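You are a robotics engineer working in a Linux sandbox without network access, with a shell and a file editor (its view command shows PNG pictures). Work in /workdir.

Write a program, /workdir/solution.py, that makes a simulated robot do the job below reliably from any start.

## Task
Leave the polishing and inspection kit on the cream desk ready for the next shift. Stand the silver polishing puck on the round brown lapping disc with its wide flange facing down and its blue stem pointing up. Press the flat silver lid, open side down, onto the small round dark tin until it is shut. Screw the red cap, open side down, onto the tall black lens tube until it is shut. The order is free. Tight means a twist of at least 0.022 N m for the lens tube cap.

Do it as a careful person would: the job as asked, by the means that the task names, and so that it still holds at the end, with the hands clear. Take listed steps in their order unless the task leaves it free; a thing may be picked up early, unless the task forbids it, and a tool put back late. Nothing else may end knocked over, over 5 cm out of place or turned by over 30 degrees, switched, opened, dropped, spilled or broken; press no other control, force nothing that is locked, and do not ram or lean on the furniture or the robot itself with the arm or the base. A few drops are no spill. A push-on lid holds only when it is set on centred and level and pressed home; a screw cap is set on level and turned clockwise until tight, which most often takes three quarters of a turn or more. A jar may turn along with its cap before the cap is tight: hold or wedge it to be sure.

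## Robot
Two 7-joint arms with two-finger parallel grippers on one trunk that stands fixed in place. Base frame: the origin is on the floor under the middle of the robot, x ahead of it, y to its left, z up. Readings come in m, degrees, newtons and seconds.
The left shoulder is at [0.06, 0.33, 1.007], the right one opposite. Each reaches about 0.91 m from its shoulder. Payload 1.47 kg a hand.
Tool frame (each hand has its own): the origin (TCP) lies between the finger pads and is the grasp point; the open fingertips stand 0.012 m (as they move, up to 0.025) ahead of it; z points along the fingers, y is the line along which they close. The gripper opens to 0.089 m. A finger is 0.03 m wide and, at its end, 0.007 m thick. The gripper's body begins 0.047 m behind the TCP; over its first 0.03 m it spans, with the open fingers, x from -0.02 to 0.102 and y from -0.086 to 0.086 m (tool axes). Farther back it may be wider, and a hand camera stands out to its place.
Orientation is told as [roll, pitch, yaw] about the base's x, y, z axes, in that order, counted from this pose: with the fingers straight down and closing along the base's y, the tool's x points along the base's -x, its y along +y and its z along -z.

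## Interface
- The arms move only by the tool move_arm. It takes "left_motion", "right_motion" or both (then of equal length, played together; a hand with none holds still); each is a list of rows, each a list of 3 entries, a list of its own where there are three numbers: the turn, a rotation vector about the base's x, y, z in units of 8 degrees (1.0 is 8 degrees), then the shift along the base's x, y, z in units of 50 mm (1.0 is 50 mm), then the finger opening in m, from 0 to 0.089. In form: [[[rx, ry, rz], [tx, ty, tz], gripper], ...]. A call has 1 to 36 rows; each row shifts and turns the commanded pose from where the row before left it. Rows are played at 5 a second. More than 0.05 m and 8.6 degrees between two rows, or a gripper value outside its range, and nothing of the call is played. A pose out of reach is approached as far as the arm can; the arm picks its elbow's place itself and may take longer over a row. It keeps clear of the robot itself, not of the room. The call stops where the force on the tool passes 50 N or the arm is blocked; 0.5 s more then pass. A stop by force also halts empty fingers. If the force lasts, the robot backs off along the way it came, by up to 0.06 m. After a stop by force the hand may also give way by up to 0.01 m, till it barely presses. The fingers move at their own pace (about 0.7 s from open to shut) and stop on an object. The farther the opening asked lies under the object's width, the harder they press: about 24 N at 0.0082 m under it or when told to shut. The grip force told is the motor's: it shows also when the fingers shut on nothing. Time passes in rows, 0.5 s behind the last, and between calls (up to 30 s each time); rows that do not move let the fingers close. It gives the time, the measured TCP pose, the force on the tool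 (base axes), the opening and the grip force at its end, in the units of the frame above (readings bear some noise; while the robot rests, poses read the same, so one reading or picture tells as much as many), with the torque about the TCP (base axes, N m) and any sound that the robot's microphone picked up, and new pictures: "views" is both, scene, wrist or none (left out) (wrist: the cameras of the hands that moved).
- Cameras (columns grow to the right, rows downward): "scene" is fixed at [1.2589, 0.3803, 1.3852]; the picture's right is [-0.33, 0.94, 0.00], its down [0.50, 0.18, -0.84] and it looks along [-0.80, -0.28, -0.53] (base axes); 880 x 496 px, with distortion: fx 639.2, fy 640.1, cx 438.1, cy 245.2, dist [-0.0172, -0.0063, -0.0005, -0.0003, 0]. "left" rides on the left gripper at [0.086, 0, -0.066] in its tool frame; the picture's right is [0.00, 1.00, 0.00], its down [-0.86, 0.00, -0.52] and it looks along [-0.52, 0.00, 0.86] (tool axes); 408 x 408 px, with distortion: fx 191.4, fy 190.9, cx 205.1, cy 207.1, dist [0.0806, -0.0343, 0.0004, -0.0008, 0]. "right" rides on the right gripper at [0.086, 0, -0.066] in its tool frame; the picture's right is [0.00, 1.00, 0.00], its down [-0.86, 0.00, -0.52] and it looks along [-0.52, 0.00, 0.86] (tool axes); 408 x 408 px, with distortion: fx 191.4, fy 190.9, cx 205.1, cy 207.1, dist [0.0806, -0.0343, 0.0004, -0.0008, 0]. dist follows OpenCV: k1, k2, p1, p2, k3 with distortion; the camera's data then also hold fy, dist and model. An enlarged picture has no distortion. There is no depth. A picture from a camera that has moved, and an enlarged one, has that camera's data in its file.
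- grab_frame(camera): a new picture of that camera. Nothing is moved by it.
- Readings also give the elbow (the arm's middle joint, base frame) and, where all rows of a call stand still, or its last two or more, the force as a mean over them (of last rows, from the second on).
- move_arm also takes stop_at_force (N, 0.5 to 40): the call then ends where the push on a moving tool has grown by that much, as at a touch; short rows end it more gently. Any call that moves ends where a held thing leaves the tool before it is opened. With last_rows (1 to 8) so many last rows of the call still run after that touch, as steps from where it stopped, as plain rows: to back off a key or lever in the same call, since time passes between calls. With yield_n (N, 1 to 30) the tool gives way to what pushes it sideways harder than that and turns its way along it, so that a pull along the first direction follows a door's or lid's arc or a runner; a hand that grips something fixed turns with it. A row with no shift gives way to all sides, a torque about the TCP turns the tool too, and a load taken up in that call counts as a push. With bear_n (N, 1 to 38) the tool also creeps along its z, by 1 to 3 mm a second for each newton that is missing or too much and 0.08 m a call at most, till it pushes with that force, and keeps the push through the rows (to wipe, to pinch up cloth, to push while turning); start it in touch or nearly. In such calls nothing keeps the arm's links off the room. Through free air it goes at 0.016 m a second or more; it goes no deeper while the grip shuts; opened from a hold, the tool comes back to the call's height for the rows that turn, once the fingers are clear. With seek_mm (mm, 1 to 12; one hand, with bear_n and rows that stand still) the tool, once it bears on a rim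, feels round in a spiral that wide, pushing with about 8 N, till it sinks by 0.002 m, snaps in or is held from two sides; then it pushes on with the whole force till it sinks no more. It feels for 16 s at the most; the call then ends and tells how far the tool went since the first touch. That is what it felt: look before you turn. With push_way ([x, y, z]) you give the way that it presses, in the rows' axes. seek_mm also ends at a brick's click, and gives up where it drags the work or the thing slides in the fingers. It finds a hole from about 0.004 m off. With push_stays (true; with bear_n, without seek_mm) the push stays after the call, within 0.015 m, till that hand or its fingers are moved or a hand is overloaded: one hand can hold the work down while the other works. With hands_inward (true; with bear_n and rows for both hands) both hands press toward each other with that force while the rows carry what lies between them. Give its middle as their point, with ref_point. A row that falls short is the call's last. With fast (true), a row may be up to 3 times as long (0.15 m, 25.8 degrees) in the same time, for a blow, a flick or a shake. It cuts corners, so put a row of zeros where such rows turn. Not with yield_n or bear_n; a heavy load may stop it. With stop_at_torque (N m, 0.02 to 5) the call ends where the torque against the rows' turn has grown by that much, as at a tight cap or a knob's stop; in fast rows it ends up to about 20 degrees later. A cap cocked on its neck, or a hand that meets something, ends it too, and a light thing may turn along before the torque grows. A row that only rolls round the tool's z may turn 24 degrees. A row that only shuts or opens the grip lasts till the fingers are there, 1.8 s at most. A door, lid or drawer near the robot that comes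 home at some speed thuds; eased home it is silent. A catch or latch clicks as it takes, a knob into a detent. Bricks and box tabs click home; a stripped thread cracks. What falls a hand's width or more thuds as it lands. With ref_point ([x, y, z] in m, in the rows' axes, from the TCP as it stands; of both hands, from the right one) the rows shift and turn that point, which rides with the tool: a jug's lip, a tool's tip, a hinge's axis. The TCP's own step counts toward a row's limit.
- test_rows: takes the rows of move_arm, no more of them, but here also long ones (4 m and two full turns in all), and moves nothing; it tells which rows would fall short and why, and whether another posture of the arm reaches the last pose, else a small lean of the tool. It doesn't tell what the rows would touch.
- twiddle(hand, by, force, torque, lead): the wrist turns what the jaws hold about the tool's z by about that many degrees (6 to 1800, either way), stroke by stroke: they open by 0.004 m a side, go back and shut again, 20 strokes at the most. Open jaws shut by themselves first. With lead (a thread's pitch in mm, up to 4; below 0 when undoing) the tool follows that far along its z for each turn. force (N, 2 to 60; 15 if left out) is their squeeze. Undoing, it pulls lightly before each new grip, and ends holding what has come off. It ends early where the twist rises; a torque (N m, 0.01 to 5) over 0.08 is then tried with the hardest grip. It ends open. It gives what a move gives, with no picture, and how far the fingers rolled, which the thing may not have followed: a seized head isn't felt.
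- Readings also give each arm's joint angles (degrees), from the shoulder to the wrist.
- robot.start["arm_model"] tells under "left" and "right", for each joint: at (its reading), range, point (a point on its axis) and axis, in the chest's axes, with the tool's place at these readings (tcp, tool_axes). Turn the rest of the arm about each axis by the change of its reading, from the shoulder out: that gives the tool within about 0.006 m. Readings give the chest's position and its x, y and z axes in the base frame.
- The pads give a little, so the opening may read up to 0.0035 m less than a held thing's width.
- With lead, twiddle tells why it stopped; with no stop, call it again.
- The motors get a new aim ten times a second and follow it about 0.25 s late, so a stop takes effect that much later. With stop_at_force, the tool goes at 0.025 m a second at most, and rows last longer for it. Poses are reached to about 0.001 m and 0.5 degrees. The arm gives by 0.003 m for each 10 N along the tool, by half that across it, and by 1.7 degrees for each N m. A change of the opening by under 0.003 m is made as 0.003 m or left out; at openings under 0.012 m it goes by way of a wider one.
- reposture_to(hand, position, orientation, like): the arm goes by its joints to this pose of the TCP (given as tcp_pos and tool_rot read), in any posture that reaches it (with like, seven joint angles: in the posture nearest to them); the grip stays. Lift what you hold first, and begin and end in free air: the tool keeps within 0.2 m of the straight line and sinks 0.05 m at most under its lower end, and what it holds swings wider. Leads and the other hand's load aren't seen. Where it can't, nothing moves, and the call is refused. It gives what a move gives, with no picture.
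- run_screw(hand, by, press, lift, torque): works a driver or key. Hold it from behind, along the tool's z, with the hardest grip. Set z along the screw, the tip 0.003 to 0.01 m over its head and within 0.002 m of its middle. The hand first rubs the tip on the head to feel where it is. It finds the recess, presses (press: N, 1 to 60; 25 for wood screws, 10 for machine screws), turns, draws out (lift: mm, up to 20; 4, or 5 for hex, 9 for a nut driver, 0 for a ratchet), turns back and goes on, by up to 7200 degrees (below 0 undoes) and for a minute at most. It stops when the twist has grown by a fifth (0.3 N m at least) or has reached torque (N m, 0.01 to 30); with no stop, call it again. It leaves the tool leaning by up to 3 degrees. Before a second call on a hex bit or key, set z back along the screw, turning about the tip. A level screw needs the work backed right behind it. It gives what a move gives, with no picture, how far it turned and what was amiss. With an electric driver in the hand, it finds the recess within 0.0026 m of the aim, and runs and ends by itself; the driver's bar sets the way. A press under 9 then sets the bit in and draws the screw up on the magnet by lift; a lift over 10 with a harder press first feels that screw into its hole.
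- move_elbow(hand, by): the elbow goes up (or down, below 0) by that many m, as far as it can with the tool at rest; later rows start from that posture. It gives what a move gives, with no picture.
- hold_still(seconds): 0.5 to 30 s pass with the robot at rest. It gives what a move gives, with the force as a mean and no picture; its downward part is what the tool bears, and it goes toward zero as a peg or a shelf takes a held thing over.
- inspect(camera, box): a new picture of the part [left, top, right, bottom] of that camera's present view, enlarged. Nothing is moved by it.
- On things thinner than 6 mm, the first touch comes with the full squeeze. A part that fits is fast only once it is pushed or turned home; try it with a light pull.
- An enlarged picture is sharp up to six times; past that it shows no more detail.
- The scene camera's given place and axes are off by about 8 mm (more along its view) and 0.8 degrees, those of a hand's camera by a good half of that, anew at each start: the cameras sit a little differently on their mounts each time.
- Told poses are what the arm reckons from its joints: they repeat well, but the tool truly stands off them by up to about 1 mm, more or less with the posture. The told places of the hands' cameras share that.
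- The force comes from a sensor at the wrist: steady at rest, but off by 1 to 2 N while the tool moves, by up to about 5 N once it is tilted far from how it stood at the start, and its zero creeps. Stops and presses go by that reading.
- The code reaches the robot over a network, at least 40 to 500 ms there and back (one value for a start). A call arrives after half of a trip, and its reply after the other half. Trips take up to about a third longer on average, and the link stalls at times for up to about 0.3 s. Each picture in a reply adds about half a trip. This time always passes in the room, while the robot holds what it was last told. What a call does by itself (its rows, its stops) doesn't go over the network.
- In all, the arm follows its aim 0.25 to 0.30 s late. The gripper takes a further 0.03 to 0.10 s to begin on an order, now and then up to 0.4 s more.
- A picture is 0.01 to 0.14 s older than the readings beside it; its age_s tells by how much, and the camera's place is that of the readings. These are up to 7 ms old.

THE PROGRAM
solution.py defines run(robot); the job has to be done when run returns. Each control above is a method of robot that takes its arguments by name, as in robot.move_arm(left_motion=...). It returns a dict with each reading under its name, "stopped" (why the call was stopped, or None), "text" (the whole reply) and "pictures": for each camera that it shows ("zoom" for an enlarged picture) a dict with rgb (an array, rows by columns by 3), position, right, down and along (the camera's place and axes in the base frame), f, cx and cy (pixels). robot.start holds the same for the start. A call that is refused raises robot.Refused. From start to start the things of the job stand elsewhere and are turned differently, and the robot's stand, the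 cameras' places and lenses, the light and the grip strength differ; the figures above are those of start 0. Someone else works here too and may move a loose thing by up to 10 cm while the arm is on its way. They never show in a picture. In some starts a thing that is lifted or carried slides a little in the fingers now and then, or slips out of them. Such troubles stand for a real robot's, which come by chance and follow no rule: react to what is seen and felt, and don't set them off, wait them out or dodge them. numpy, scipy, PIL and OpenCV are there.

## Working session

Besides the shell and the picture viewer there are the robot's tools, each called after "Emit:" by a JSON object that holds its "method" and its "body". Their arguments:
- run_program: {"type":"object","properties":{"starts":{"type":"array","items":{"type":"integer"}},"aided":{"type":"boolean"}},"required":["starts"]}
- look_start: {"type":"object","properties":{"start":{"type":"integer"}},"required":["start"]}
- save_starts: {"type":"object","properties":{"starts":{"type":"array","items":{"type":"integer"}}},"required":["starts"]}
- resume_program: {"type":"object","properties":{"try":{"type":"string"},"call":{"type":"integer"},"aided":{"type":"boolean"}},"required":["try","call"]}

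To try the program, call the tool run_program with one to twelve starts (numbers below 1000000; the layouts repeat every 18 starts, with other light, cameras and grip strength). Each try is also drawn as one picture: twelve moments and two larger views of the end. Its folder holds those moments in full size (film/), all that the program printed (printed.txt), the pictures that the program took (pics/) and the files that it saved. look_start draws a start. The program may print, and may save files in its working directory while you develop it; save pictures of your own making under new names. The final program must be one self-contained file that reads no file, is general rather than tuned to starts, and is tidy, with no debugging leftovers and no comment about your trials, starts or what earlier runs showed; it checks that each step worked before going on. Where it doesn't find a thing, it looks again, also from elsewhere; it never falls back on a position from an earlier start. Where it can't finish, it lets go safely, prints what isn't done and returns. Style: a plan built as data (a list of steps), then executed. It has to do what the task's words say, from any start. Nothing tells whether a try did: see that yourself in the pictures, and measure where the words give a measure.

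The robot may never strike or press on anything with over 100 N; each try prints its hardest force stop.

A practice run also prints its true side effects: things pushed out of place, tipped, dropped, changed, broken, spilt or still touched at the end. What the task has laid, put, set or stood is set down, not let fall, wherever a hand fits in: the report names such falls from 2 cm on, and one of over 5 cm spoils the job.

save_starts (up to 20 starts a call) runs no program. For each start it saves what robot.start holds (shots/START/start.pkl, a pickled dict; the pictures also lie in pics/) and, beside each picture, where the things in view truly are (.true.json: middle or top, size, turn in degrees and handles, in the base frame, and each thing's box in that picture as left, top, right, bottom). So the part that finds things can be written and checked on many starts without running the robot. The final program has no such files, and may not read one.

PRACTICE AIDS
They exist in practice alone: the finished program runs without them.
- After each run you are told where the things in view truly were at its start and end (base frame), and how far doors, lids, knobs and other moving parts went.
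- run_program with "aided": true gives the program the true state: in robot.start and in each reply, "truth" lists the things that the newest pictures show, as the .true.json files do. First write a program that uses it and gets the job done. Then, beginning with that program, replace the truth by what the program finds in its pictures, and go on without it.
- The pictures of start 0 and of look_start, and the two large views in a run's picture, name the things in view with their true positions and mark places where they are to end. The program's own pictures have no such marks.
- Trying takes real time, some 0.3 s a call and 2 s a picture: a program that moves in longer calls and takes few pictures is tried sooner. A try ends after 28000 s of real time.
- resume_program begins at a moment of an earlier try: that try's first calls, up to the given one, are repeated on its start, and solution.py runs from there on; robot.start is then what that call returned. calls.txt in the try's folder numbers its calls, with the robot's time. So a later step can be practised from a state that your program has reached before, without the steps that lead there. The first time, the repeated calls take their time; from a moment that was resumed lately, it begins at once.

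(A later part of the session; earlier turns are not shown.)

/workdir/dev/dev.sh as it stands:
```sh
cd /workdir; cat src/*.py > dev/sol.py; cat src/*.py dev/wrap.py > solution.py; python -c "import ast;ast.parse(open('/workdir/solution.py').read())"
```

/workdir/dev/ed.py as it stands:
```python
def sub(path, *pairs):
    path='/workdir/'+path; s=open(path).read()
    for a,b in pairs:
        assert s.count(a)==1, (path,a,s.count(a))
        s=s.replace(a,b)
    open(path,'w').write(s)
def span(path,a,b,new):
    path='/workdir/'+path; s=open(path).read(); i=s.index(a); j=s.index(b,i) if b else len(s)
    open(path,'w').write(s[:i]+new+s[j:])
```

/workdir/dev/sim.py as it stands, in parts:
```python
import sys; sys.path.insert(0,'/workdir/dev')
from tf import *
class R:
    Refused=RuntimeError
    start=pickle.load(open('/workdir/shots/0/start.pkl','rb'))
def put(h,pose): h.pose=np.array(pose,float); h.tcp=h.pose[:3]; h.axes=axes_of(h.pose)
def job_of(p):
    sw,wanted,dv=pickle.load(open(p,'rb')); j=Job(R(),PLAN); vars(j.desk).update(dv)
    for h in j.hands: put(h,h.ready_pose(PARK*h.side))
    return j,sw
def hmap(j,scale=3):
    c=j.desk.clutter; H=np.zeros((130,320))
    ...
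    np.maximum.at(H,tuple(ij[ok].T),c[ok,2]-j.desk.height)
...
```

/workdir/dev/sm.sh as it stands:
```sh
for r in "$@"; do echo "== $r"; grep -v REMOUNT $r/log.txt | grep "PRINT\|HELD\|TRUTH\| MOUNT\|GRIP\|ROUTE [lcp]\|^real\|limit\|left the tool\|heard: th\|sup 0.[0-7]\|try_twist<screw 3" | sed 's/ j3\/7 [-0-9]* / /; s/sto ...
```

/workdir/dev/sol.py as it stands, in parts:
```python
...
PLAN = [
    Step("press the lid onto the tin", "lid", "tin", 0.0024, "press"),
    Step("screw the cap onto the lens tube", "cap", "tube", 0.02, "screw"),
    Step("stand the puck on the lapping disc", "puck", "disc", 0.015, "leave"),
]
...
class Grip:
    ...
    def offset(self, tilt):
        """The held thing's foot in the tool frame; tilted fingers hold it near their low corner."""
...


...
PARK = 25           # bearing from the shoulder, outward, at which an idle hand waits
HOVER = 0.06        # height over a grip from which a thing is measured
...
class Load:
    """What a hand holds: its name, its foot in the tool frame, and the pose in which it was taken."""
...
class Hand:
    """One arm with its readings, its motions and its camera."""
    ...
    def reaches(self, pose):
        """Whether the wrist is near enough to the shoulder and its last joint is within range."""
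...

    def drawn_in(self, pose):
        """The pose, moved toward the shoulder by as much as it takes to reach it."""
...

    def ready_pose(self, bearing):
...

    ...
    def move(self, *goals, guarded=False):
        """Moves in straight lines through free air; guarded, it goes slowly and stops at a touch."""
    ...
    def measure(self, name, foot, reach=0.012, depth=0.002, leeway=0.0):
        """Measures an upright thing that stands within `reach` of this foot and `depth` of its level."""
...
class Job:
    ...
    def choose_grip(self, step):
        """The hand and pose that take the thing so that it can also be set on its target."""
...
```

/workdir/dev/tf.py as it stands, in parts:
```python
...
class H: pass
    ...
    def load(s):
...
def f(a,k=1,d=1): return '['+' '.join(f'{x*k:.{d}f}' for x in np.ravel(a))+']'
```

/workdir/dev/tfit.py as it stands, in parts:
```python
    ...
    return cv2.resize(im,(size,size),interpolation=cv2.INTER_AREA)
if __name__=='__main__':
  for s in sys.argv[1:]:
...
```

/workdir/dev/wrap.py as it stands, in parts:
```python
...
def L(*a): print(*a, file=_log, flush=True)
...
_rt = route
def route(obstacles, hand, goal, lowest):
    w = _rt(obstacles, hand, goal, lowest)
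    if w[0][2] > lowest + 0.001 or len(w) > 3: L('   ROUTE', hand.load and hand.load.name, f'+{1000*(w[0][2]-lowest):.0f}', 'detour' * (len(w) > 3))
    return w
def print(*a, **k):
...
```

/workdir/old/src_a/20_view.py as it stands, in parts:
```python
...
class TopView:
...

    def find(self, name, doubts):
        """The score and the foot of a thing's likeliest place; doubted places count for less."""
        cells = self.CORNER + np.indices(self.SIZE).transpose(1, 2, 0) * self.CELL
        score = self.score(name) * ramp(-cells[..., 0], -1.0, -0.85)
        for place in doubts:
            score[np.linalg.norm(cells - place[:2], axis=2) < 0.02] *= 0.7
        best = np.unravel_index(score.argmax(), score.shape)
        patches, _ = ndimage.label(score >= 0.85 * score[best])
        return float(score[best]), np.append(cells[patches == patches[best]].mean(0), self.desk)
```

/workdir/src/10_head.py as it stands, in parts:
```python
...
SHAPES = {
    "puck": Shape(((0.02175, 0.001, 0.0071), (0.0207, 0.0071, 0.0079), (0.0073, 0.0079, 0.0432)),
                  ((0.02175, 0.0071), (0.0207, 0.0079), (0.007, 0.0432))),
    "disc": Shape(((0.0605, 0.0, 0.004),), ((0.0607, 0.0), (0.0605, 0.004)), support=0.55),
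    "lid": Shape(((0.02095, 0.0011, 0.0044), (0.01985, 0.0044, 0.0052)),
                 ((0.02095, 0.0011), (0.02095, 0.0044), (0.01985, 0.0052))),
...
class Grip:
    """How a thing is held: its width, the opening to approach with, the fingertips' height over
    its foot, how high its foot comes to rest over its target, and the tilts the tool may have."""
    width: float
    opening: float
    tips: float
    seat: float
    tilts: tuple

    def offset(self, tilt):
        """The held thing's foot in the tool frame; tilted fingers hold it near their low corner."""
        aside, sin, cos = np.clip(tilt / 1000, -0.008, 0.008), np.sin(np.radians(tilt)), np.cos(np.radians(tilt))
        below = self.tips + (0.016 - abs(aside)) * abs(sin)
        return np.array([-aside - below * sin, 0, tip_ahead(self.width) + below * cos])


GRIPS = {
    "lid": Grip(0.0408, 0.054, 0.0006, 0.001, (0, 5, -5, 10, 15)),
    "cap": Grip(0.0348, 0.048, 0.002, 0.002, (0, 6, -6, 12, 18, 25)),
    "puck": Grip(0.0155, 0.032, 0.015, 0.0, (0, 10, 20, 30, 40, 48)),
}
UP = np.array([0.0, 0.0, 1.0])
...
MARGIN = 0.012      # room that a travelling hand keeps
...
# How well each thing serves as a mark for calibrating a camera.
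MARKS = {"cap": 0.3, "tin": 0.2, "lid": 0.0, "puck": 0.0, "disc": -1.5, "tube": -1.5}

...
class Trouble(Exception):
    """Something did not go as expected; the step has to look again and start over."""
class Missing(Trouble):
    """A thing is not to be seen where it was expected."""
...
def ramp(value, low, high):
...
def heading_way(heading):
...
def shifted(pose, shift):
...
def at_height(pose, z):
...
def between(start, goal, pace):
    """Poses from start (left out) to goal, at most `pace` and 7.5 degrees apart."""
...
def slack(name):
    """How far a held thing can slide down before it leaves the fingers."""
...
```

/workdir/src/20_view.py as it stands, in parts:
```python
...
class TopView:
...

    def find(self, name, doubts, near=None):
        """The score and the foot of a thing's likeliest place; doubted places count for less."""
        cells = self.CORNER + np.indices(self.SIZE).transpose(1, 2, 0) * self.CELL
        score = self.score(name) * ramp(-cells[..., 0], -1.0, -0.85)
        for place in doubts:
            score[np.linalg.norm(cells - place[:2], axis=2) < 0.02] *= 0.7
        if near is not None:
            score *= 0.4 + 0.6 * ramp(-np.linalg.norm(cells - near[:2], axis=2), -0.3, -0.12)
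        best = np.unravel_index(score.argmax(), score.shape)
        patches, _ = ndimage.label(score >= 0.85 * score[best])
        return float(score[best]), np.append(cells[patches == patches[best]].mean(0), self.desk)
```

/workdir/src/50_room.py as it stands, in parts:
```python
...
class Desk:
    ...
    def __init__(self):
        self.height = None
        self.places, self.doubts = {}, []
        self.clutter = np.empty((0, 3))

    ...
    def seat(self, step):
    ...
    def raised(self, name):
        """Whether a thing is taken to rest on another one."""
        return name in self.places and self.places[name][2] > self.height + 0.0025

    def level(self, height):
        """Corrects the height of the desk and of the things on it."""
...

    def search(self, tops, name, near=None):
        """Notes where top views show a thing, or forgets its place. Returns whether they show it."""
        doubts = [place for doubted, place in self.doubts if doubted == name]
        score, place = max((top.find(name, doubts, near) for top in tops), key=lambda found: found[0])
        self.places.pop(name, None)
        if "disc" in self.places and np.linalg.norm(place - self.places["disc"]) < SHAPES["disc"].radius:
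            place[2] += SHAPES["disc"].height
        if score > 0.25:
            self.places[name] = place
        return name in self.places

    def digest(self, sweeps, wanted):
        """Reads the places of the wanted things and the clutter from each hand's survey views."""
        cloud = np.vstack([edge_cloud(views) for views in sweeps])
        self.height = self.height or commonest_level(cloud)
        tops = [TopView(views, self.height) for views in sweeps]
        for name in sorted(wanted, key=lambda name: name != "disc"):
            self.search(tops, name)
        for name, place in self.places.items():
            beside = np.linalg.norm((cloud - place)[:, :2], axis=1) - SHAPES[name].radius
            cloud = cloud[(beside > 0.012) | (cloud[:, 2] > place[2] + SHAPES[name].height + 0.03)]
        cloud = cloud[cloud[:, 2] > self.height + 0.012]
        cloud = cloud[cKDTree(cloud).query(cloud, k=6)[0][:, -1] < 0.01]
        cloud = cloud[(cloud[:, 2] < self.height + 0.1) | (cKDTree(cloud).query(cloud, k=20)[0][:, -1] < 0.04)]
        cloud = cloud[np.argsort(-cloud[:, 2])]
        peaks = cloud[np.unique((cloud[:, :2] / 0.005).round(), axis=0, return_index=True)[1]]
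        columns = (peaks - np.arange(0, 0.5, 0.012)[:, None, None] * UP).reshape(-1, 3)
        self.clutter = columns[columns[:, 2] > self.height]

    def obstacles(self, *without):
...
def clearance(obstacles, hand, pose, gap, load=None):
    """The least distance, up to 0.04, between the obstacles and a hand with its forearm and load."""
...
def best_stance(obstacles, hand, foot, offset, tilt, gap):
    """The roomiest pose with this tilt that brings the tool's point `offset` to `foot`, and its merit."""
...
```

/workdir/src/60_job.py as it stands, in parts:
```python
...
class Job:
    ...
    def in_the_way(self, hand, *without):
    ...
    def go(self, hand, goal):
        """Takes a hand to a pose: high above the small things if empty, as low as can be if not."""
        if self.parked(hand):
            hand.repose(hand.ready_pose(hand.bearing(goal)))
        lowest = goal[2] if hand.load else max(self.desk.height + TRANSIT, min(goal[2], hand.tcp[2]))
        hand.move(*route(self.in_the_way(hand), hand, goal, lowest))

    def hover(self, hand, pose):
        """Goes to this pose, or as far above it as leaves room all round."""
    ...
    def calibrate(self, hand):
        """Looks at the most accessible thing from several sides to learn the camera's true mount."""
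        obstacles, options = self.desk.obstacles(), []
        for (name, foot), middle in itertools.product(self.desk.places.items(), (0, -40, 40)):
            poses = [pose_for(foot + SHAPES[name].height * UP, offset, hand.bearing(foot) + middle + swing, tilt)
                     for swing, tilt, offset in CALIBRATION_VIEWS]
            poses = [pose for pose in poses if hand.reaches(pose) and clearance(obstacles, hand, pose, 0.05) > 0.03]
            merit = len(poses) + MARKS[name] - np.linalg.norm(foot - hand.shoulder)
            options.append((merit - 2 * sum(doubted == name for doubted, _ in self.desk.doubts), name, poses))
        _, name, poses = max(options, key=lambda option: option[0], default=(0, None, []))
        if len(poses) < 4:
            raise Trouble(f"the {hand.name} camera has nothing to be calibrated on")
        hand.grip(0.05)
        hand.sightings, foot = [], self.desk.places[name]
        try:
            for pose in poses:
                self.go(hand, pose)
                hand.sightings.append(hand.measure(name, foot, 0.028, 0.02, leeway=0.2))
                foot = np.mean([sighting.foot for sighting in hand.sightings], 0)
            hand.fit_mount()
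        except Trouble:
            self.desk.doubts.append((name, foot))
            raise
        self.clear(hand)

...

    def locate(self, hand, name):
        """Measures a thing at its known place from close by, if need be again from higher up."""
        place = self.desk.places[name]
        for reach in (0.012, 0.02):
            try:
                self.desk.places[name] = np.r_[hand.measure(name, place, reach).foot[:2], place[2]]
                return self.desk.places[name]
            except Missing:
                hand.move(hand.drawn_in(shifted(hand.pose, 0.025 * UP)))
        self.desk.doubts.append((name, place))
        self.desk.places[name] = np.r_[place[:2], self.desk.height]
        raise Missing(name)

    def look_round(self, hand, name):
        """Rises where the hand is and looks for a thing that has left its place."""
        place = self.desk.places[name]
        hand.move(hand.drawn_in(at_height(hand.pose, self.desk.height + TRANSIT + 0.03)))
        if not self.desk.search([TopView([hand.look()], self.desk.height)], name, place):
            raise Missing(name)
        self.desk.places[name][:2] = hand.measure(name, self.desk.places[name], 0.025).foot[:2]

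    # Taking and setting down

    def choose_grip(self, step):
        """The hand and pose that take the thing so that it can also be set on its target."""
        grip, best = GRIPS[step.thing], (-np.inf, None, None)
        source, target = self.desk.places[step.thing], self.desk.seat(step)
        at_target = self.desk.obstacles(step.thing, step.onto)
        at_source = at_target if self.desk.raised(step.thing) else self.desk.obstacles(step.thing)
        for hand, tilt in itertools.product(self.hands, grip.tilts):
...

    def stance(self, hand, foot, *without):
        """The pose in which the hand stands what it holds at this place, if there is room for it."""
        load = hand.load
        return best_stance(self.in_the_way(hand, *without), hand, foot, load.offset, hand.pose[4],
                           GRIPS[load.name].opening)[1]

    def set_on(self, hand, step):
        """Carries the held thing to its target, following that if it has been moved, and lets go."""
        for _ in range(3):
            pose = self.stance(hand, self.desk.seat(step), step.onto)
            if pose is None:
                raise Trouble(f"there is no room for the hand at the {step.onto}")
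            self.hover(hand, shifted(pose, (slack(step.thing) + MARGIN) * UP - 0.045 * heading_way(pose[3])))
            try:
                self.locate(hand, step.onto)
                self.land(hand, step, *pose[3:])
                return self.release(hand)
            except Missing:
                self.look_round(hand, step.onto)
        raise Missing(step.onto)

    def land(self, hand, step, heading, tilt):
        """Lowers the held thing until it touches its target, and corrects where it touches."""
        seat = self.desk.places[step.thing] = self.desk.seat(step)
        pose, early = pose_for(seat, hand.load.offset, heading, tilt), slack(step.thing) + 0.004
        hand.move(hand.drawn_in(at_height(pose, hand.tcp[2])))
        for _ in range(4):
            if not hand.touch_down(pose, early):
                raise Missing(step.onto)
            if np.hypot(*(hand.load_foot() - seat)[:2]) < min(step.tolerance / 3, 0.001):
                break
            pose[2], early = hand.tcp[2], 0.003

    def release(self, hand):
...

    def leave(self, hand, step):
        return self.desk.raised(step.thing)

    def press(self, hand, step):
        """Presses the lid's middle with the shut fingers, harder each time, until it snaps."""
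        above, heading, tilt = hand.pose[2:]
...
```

Emit:
{"method": "resume_program", "body": {"try": "runs/020_start36", "call": 160}}

```text
start 36: the program ran to its end; ended at 294 s after 3 calls; force stops 1, the hardest at 50 N; side effects: capped tube/cap is still touched; picture: runs/023_start36/film.png
truly, at the start (base frame, m): polishing puck middle [0.727, 0.172, 0.771], turned 160.0 degrees; lapping disc middle [0.556, 0.165, 0.752], turned 98.0 degrees; gel tin middle [0.657, 0.057, 0.758], turned -41.0 degrees; extra long lens tube middle [0.599, -0.352, 0.8], turned -142.0 degrees; gel tin lid middle [0.525, -0.17, 0.752], turned -90.0 degrees; lens tube cap middle [0.515, -0.35, 0.756], turned -90.0 degrees; mounted lens middle [0.6, 0.503, 0.756], turned -90.0 degrees; lens case middle [0.6, -0.441, 0.761], turned -90.0 degrees; stereo microscope power button middle [0.633, 0.433, 0.778], slid to -0.0 (shut 0.0, open 0.002); parts box middle [0.705, -0.15, 0.775], turned -90.0 degrees; spare lamp supply current dial middle [0.444, 0.863, 0.848], turned to 0.0 degrees (shut 0.0, open 180.0); microscope head middle [0.762, 0.363, 1.02], slid to 0.0238 (shut 0.0, open 0.024); microscope zoom knob middle [0.786, 0.41, 1.01], turned to 0.0 degrees (shut 0.0, open 120.0); spare amplifier middle [0.62, 0.89, 1.03], turned -108.0 degrees
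truly, at the end (base frame, m): polishing puck middle [0.727, 0.172, 0.771], turned 160.0 degrees; lapping disc middle [0.556, 0.165, 0.752], turned 98.0 degrees; gel tin middle [0.659, 0.057, 0.758], turned -41.0 degrees; extra long lens tube middle [0.599, -0.352, 0.8], turned -142.0 degrees; lens tube cap middle [0.602, -0.352, 0.859], turned 50.0 degrees; lens case middle [0.6, -0.441, 0.761], turned -90.0 degrees; parts box middle [0.617, -0.562, 0.8], turned -96.0 degrees; parts box middle [0.705, -0.15, 0.775], turned -90.0 degrees; hex driver middle [0.868, -0.426, 0.761], turned -95.0 degrees; tied patch cord middle [0.863, -0.214, 0.755], turned -90.0 degrees; mounted lens middle [0.6, 0.503, 0.756], turned -90.0 degrees; stereo microscope power button middle [0.633, 0.433, 0.778], slid to -0.0 (shut 0.0, open 0.002); microscope head middle [0.762, 0.363, 1.02], slid to 0.0238 (shut 0.0, open 0.024); microscope zoom knob middle [0.786, 0.41, 1.01], turned to 0.0 degrees (shut 0.0, open 120.0); gel tin lid middle [0.659, 0.057, 0.769], turned -68.0 degrees; tied patch cord middle [0.863, -0.014, 0.755], turned -95.0 degrees
truly, parts that move: stereo microscope power button slides from 0 (shut) to 2 (open) mm: -0 at the start, -0 to -0 on the way, -0 at the end; spare lamp supply current dial turns from 0 (shut) to 180 (open) degrees: 0 at the start, 0 to 0 on the way, 0 at the end; microscope head slides from 0 (shut) to 24 (open) mm: 23.8 at the start, 23.8 to 23.8 on the way, 23.8 at the end; microscope zoom knob turns from 0 (shut) to 120 (open) degrees: 0 at the start, 0 to 0 on the way, 0 at the end
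stopped in row 21 (right hand): the force on the tool passed its limit at 50 N (the readings are from after the stop); the commanded pose is now the measured one [0.6007, -0.3525, 0.8777]
```

```bash
cd /workdir && cp -r src old/src_c && python - <<'E'
import sys; sys.path.insert(0,'dev')
from ed import *
sub('src/10_head.py',
('''    """How a thing is held: its width, the opening to approach with, the fingertips' height over
    its foot, how high its foot comes to rest over its target, and the tilts the tool may have."""''',
'''    """How a thing is held: its width, the opening to approach with, the fingertips' height over
    its foot, how high its foot comes to rest over its target, how far short of the target it is
    held to leave that in sight, and the tilts the tool may have."""'''),
("""    seat: float
    tilts""","""    seat: float
    short: float
    tilts"""),
("0.0006, 0.001, (0,","0.0006, 0.001, 0.045, (0,"),
("0.002, 0.002, (0,","0.002, 0.002, 0.045, (0,"),
("0.015, 0.0, (0, 10, 20, 30, 40, 48))","0.015, 0.0, 0.0, (0, 10, 20, 30, 40, 48, 55, 62))"),
('{"cap": 0.3, "tin": 0.2, "lid": 0.0, "puck": 0.0, "disc": -1.5, "tube": -1.5}','{"cap": 1.2, "tin": 1.2, "disc": 0.2, "lid": 0.0, "puck": 0.0, "tube": -0.5}'),
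)
sub('src/20_view.py',("def find(self, name, doubts, near=None):","def find(self, name, doubts):"),
("""        if near is not None:
            score *= 0.4 + 0.6 * ramp(-np.linalg.norm(cells - near[:2], axis=2), -0.3, -0.12)
""",""))
sub('src/50_room.py',
("""        self.places, self.doubts = {}, []
""","""        self.places, self.doubts = {}, {name: [] for name in SHAPES}
"""),
('''    def search(self, tops, name, near=None):
        """Notes where top views show a thing, or forgets its place. Returns whether they show it."""
        doubts = [place for doubted, place in self.doubts if doubted == name]
        score, place = max((top.find(name, doubts, near) for top in tops), key=lambda found: found[0])
''','''    def front(self):
        """How near to the robot the desk reaches at the least."""
        return min(place[0] for place in self.places.values())

    def search(self, tops, name):
        """Notes where top views show a thing, or forgets its place."""
        score, place = max((top.find(name, self.doubts[name]) for top in tops), key=lambda found: found[0])
'''),
("""        return name in self.places

    def digest""","""
    def digest"""))
span('src/50_room.py','def route(',None,'''def ways_across(hand, first, last, front):
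    """Ways between two poses with their costs. What is carried should stay over the desk."""
    yield 0, [first, last]
    yield 1 if hand.load else 0.01, [first, *(np.r_[min(pose[0], 0.47), pose[1:]] for pose in (first, last)), last]
    for aside, angle, turned in itertools.product((0.04, 0.08, 0.13), range(0, 360, 45), (0.5, 0, 1)):
        via = np.r_[(first + last)[:3] / 2 + aside * heading_way(angle), (first + turned * (last - first))[3:]]
        if hand.load and via[0] > front and hand.reaches(via):
            yield aside, [first, via, last]


def route(obstacles, hand, goal, lowest, front):
    """Waypoints to the goal: up or down, across by the cheapest clear way, and down."""
    def clear(poses, margin):
        return all(clearance(obstacles, hand, pose, max(hand.gap, hand.opening), hand.load) > margin for pose in poses)

    def along(waypoints):
        legs = [leg for leg in itertools.pairwise(waypoints) if not np.allclose(*np.delete(leg, 2, axis=1))]
        return (pose for start, end in legs for pose in between(start, end, 0.012))

    for margin in (MARGIN, 0.004):
        options = []
        for rise in (0, 0.02, 0.05, 0.09, 0.13):
            ends = [hand.drawn_in(at_height(pose, lowest + rise)) for pose in (hand.pose, goal)]
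            if clear(ends, margin):
                options += [(4 * rise + cost, way) for cost, way in ways_across(hand, *ends, front)]
        for _, way in sorted(options, key=lambda option: option[0]):
            if clear(along([hand.pose, *way, goal]), margin):
                return [*way, goal]
    raise Trouble("no clear way was found")
''')
sub('src/60_job.py',
("route(self.in_the_way(hand), hand, goal, lowest))","route(self.in_the_way(hand), hand, goal, lowest, self.desk.front()))"),
("2 * sum(doubted == name for doubted, _ in self.desk.doubts)","2 * len(self.desk.doubts[name])"),
("self.desk.doubts.append((name, foot))","self.desk.doubts[name].append(foot)"),
)
span('src/60_job.py','    def locate(self','    # Taking and setting down','''    def locate(self, hand, name):
        """Measures a thing at its known place from close by, if need be again from higher up.
        The more often a thing has been missed, the poorer a fit is taken for it."""
        place, doubts = self.desk.places[name], self.desk.doubts[name]
        for reach in (0.012, 0.02):
            try:
                foot = hand.measure(name, place, reach, leeway=min(0.05 * len(doubts), 0.2)).foot
                self.desk.places[name] = at_height(foot, place[2])
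                return self.desk.places[name]
            except Missing:
                hand.move(hand.drawn_in(shifted(hand.pose, 0.025 * UP)))
        doubts.append(place)
        self.desk.places[name] = at_height(place, self.desk.height)
        raise Missing(name)

''')
span('src/60_job.py','    def stance(self','    def land(self','''    def set_on(self, hand, step):
        """Carries the held thing to its target, measures that, sets the thing on it and lets go."""
        grip = GRIPS[step.thing]
        _, pose = best_stance(self.in_the_way(hand, step.onto), hand, self.desk.seat(step), hand.load.offset,
                              hand.pose[4], grip.opening)
        if pose is None:
            raise Trouble(f"there is no room for the hand at the {step.onto}")
        self.hover(hand, shifted(pose, (slack(step.thing) + MARGIN) * UP - grip.short * heading_way(pose[3])))
        self.locate(hand, step.onto)
        self.land(hand, step, *pose[3:])
        self.release(hand)

''')
sub('src/60_job.py',('''    def leave(self, hand, step):
        return self.desk.raised(step.thing)
''','''    def leave(self, hand, step):
        """Makes sure that the target is still under the thing."""
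        miss = self.locate(hand, step.onto) - self.desk.places[step.thing]
        return np.hypot(*miss[:2]) < step.tolerance
'''))
sub('dev/wrap.py',("""def route(obstacles, hand, goal, lowest):
    w = _rt(obstacles, hand, goal, lowest)
    if w[0][2] > lowest + 0.001 or len(w) > 3: L('   ROUTE', hand.load and hand.load.name, f'+{1000*(w[0][2]-lowest):.0f}', 'detour' * (len(w) > 3))
""","""def route(obstacles, hand, goal, lowest, front):
    t = _tm.process_time(); w = _rt(obstacles, hand, goal, lowest, front)
    if w[0][2] > lowest + 0.001 or len(w) > 3: L('   ROUTE', hand.load and hand.load.name, f'+{1000*(w[0][2]-lowest):.0f}', ['', 'via', 'detour'][len(w) - 3], f'({_tm.process_time()-t:.0f})')
"""))
sub('dev/sim.py',("vars(j.desk).update(dv)","vars(j.desk).update(dv); j.desk.doubts={n:[] for n in SHAPES}"))
E
cat dev/t3.py | head -40
```

```text
import sys; sys.path.insert(0,'/workdir/dev')
from tf import *
ims=[]
for p in sorted(glob.glob('/workdir/runs/01[69]_*/fit*.pkl')):
    v,n,g,a=saved(p)
    if n!='cap' or len(a[0])!=4: continue
    F=a[0]; fw=F[0][:3]/0.007
    r=fit_shape(v,SHAPES[n],g,F); d=r.foot-g[:3]-0.002*UP
    r0=fit_shape(v,SHAPES[n],g,F[[0,1,3]]); d0=r0.foot-g[:3]-0.002*UP
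    txt=f'{p[-13:-4]} {f([d@fw,d[2]],1000)} L{r.lean@fw[:2]:.1f} s{r.support:.2f}'; print(txt,'| level',f([d0@fw,d0[2]],1000),f'{r0.support:.2f}'); ims.append(overlay(v,n,r0,txt,380))
show(ims[:8],4)
```

```bash
cd /workdir && python - <<'E'
import sys; sys.path.insert(0,'dev')
from ed import *
sub('src/50_room.py',("return min(place[0] for place in self.places.values())","return min((place[0] for place in self.places.values()), default=0)"))
E
cat > dev/t7.py <<'E'
import sys; sys.path.insert(0,'/workdir/dev')
from sim import *
import re
LOG=[]
def play(s,poses,**k):
    bad=[p for p in poses if not s.reaches(p)]
    if bad and bad[0][0]>0.55: LOG.append('UNREACH')
    put(s,poses[-1]); return {'stopped':None}
Hand.play=play; Hand.repose=put
def grip(s,o): s.opening=s.gap=o
Hand.grip=grip
_rt=sol.route
def route(o,h,g,low,fr):
    t=time.time(); w=_rt(o,h,g,low,fr)
    if h.load and (w[0][2]>low+0.001 or len(w)>3 or g[2]>0): LOG.append(f"z{1000*(w[0][2]+(h.axes@h.load.offset)[2]-0.75):.0f}"+['','via','DETOUR'][len(w)-3]+(f'({time.time()-t:.0f}s)' if time.time()-t>2 else ''))
    return w
sol.route=route
def trial(j,step):
    LOG.clear()
    for h in j.hands: put(h,h.ready_pose(PARK*h.side)); h.load=None
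    try:
        h,pose=j.choose_grip(step); g=GRIPS[step.thing]; h.grip(g.opening); LOG.append(f'{h.name[0]}{pose[4]:.0f}')
        j.hover(h,shifted(pose,HOVER*UP)); up=h.tcp[2]-pose[2]-HOVER
        if up>0.005: LOG.append(f'hov+{up*1000:.0f}')
        put(h,pose); h.gap=g.width; h.opening=0; h.load=Load(step.thing,g.offset(pose[4]),pose)
        _,p=best_stance(j.in_the_way(h,step.onto),h,j.desk.seat(step),h.load.offset,h.pose[4],g.opening)
        j.hover(h,shifted(p,(slack(step.thing)+MARGIN)*UP-g.short*heading_way(p[3])))
    except Trouble as e: LOG.append('FAIL '+str(e)[:12])
    return ','.join(LOG)
if __name__=='__main__':
  rng=np.random.default_rng(int(sys.argv[1]))
  for r in sorted(glob.glob('/workdir/runs/020_*')+['/workdir/runs/'+n for n in '019_start23 019_start25 019_start27 019_start32 016_start1'.split()]):
    k=[l for l in open(r+'/log.txt') if 'DIGEST' in l or 'GRIP' in l]; n=next(i for i,l in enumerate(k) if 'GRIP' in l)
    j,_=job_of(f'{r}/digest{n}.pkl'); out=[trial(j,s) for s in PLAN] if sys.argv[1]=='0' else []
    home=j.desk.places['puck'].copy(); obs=j.desk.obstacles('puck')
    for i in range(0 if sys.argv[1]=='0' else 5):
        while True:
            p=home+rng.uniform(0.05,0.1)*heading_way(rng.uniform(0,360))
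            if np.hypot(*(obs-p)[:,:2].T).min()>0.04 and np.hypot(*(j.desk.places['disc']-p)[:2])>0.09 and p[0]>0.53: break
        j.desk.places['puck']=p; t=trial(j,PLAN[2]); out.append((f(p[:2],1000,0) if 'FAIL' in t or 'UNR' in t or 'DET' in t else '')+t)
    print(r[-7:],' | '.join(out),flush=True)
E
time python dev/t7.py 0; time python dev/t7.py 1
```

```text
_start1 r0,z34 | r0,z124 | l10,z45
start23 l0,z37 | r-6,z127 | l0,z48via
start25 l-5,z34 | r0,z124 | l0,z45
start27 r-5,z33 | r0,z123 | l0,z44
start32 l0,z35via | r0,z124 | l0,z45via
start20 r0,z36 | r0,z125 | l48,z66
start22 r0,z35 | r0,z124 | l0,z45
start36 l0,z35 | r0,z124 | l0,z45
start39 r0,z34 | r0,z123 | l30,z64
start42 r0,z34 | r0,z124 | l20,z45
start44 r0,z34 | r0,z124 | l10,z45
start46 r0,z35 | r0,z124 | l0,z45
start47 r0,z34 | r0,z124 | l10,z45
start48 r0,z33via | r0,z123 | l0,z44
start49 r-5,z34 | r0,z124 | l20,z45
start51 r-5,z34 | r0,z123 | l10,z44
start53 r0,z34 | r0,z123 | l20,z44
_start1 l30,z65 | l30,z65 | l0,z45 | l0,z45 | l30,z65
start23 l0,z48 | l10,z48 | l0,z48 | l0,z48 | l10,z48
start25 l0,z45 | l0,z45 | l0,z45 | l0,z45 | l0,z45
start27 l0,z44 | l0,z44via | l0,z44 | l0,z44via | l0,z44via
start32 l0,z45via | l0,z45via | l0,z45 | l0,z45 | l0,z45via
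start20 l48,z66 | l40,z46 | [904 -14]FAIL no grip take | [906 20]FAIL no grip take | r20,z46
start22 l0,z45 | l0,z45 | l0,z45 | l0,z45 | l10,z45via
start36 l10,z45 | l0,z45 | l10,z45 | l0,z45via | l0,z45
start39 l40,z44 | l55,z44via | l30,z64 | l55,z44via | l48,z64
start42 l0,z45 | l10,z45 | l0,z45 | l40,z45 | l10,z45
start44 l20,z45 | l0,z45 | l10,z45 | l20,z45 | l20,z45
start46 l0,z45 | l0,z45via | l20,z45 | l0,z45 | l0,z45
start47 l10,z45 | l10,z45 | l10,z45 | l10,z45via | l10,z45
start48 l10,z44 | l0,z44 | l0,z44 | l10,z44 | l0,z44
start49 l40,z45 | l30,z65 | l0,z45 | l10,z45 | l30,z65
start51 l10,z44via | l10,z44via | l10,z44via | l10,z44 | l10,z44
start53 l20,z44 | l10,z44 | l20,z44 | l20,z44 | l0,z44
real	1m1.195s
user	1m0.623s
sys	0m0.333s

real	1m55.449s
user	1m54.772s
sys	0m0.335s
```

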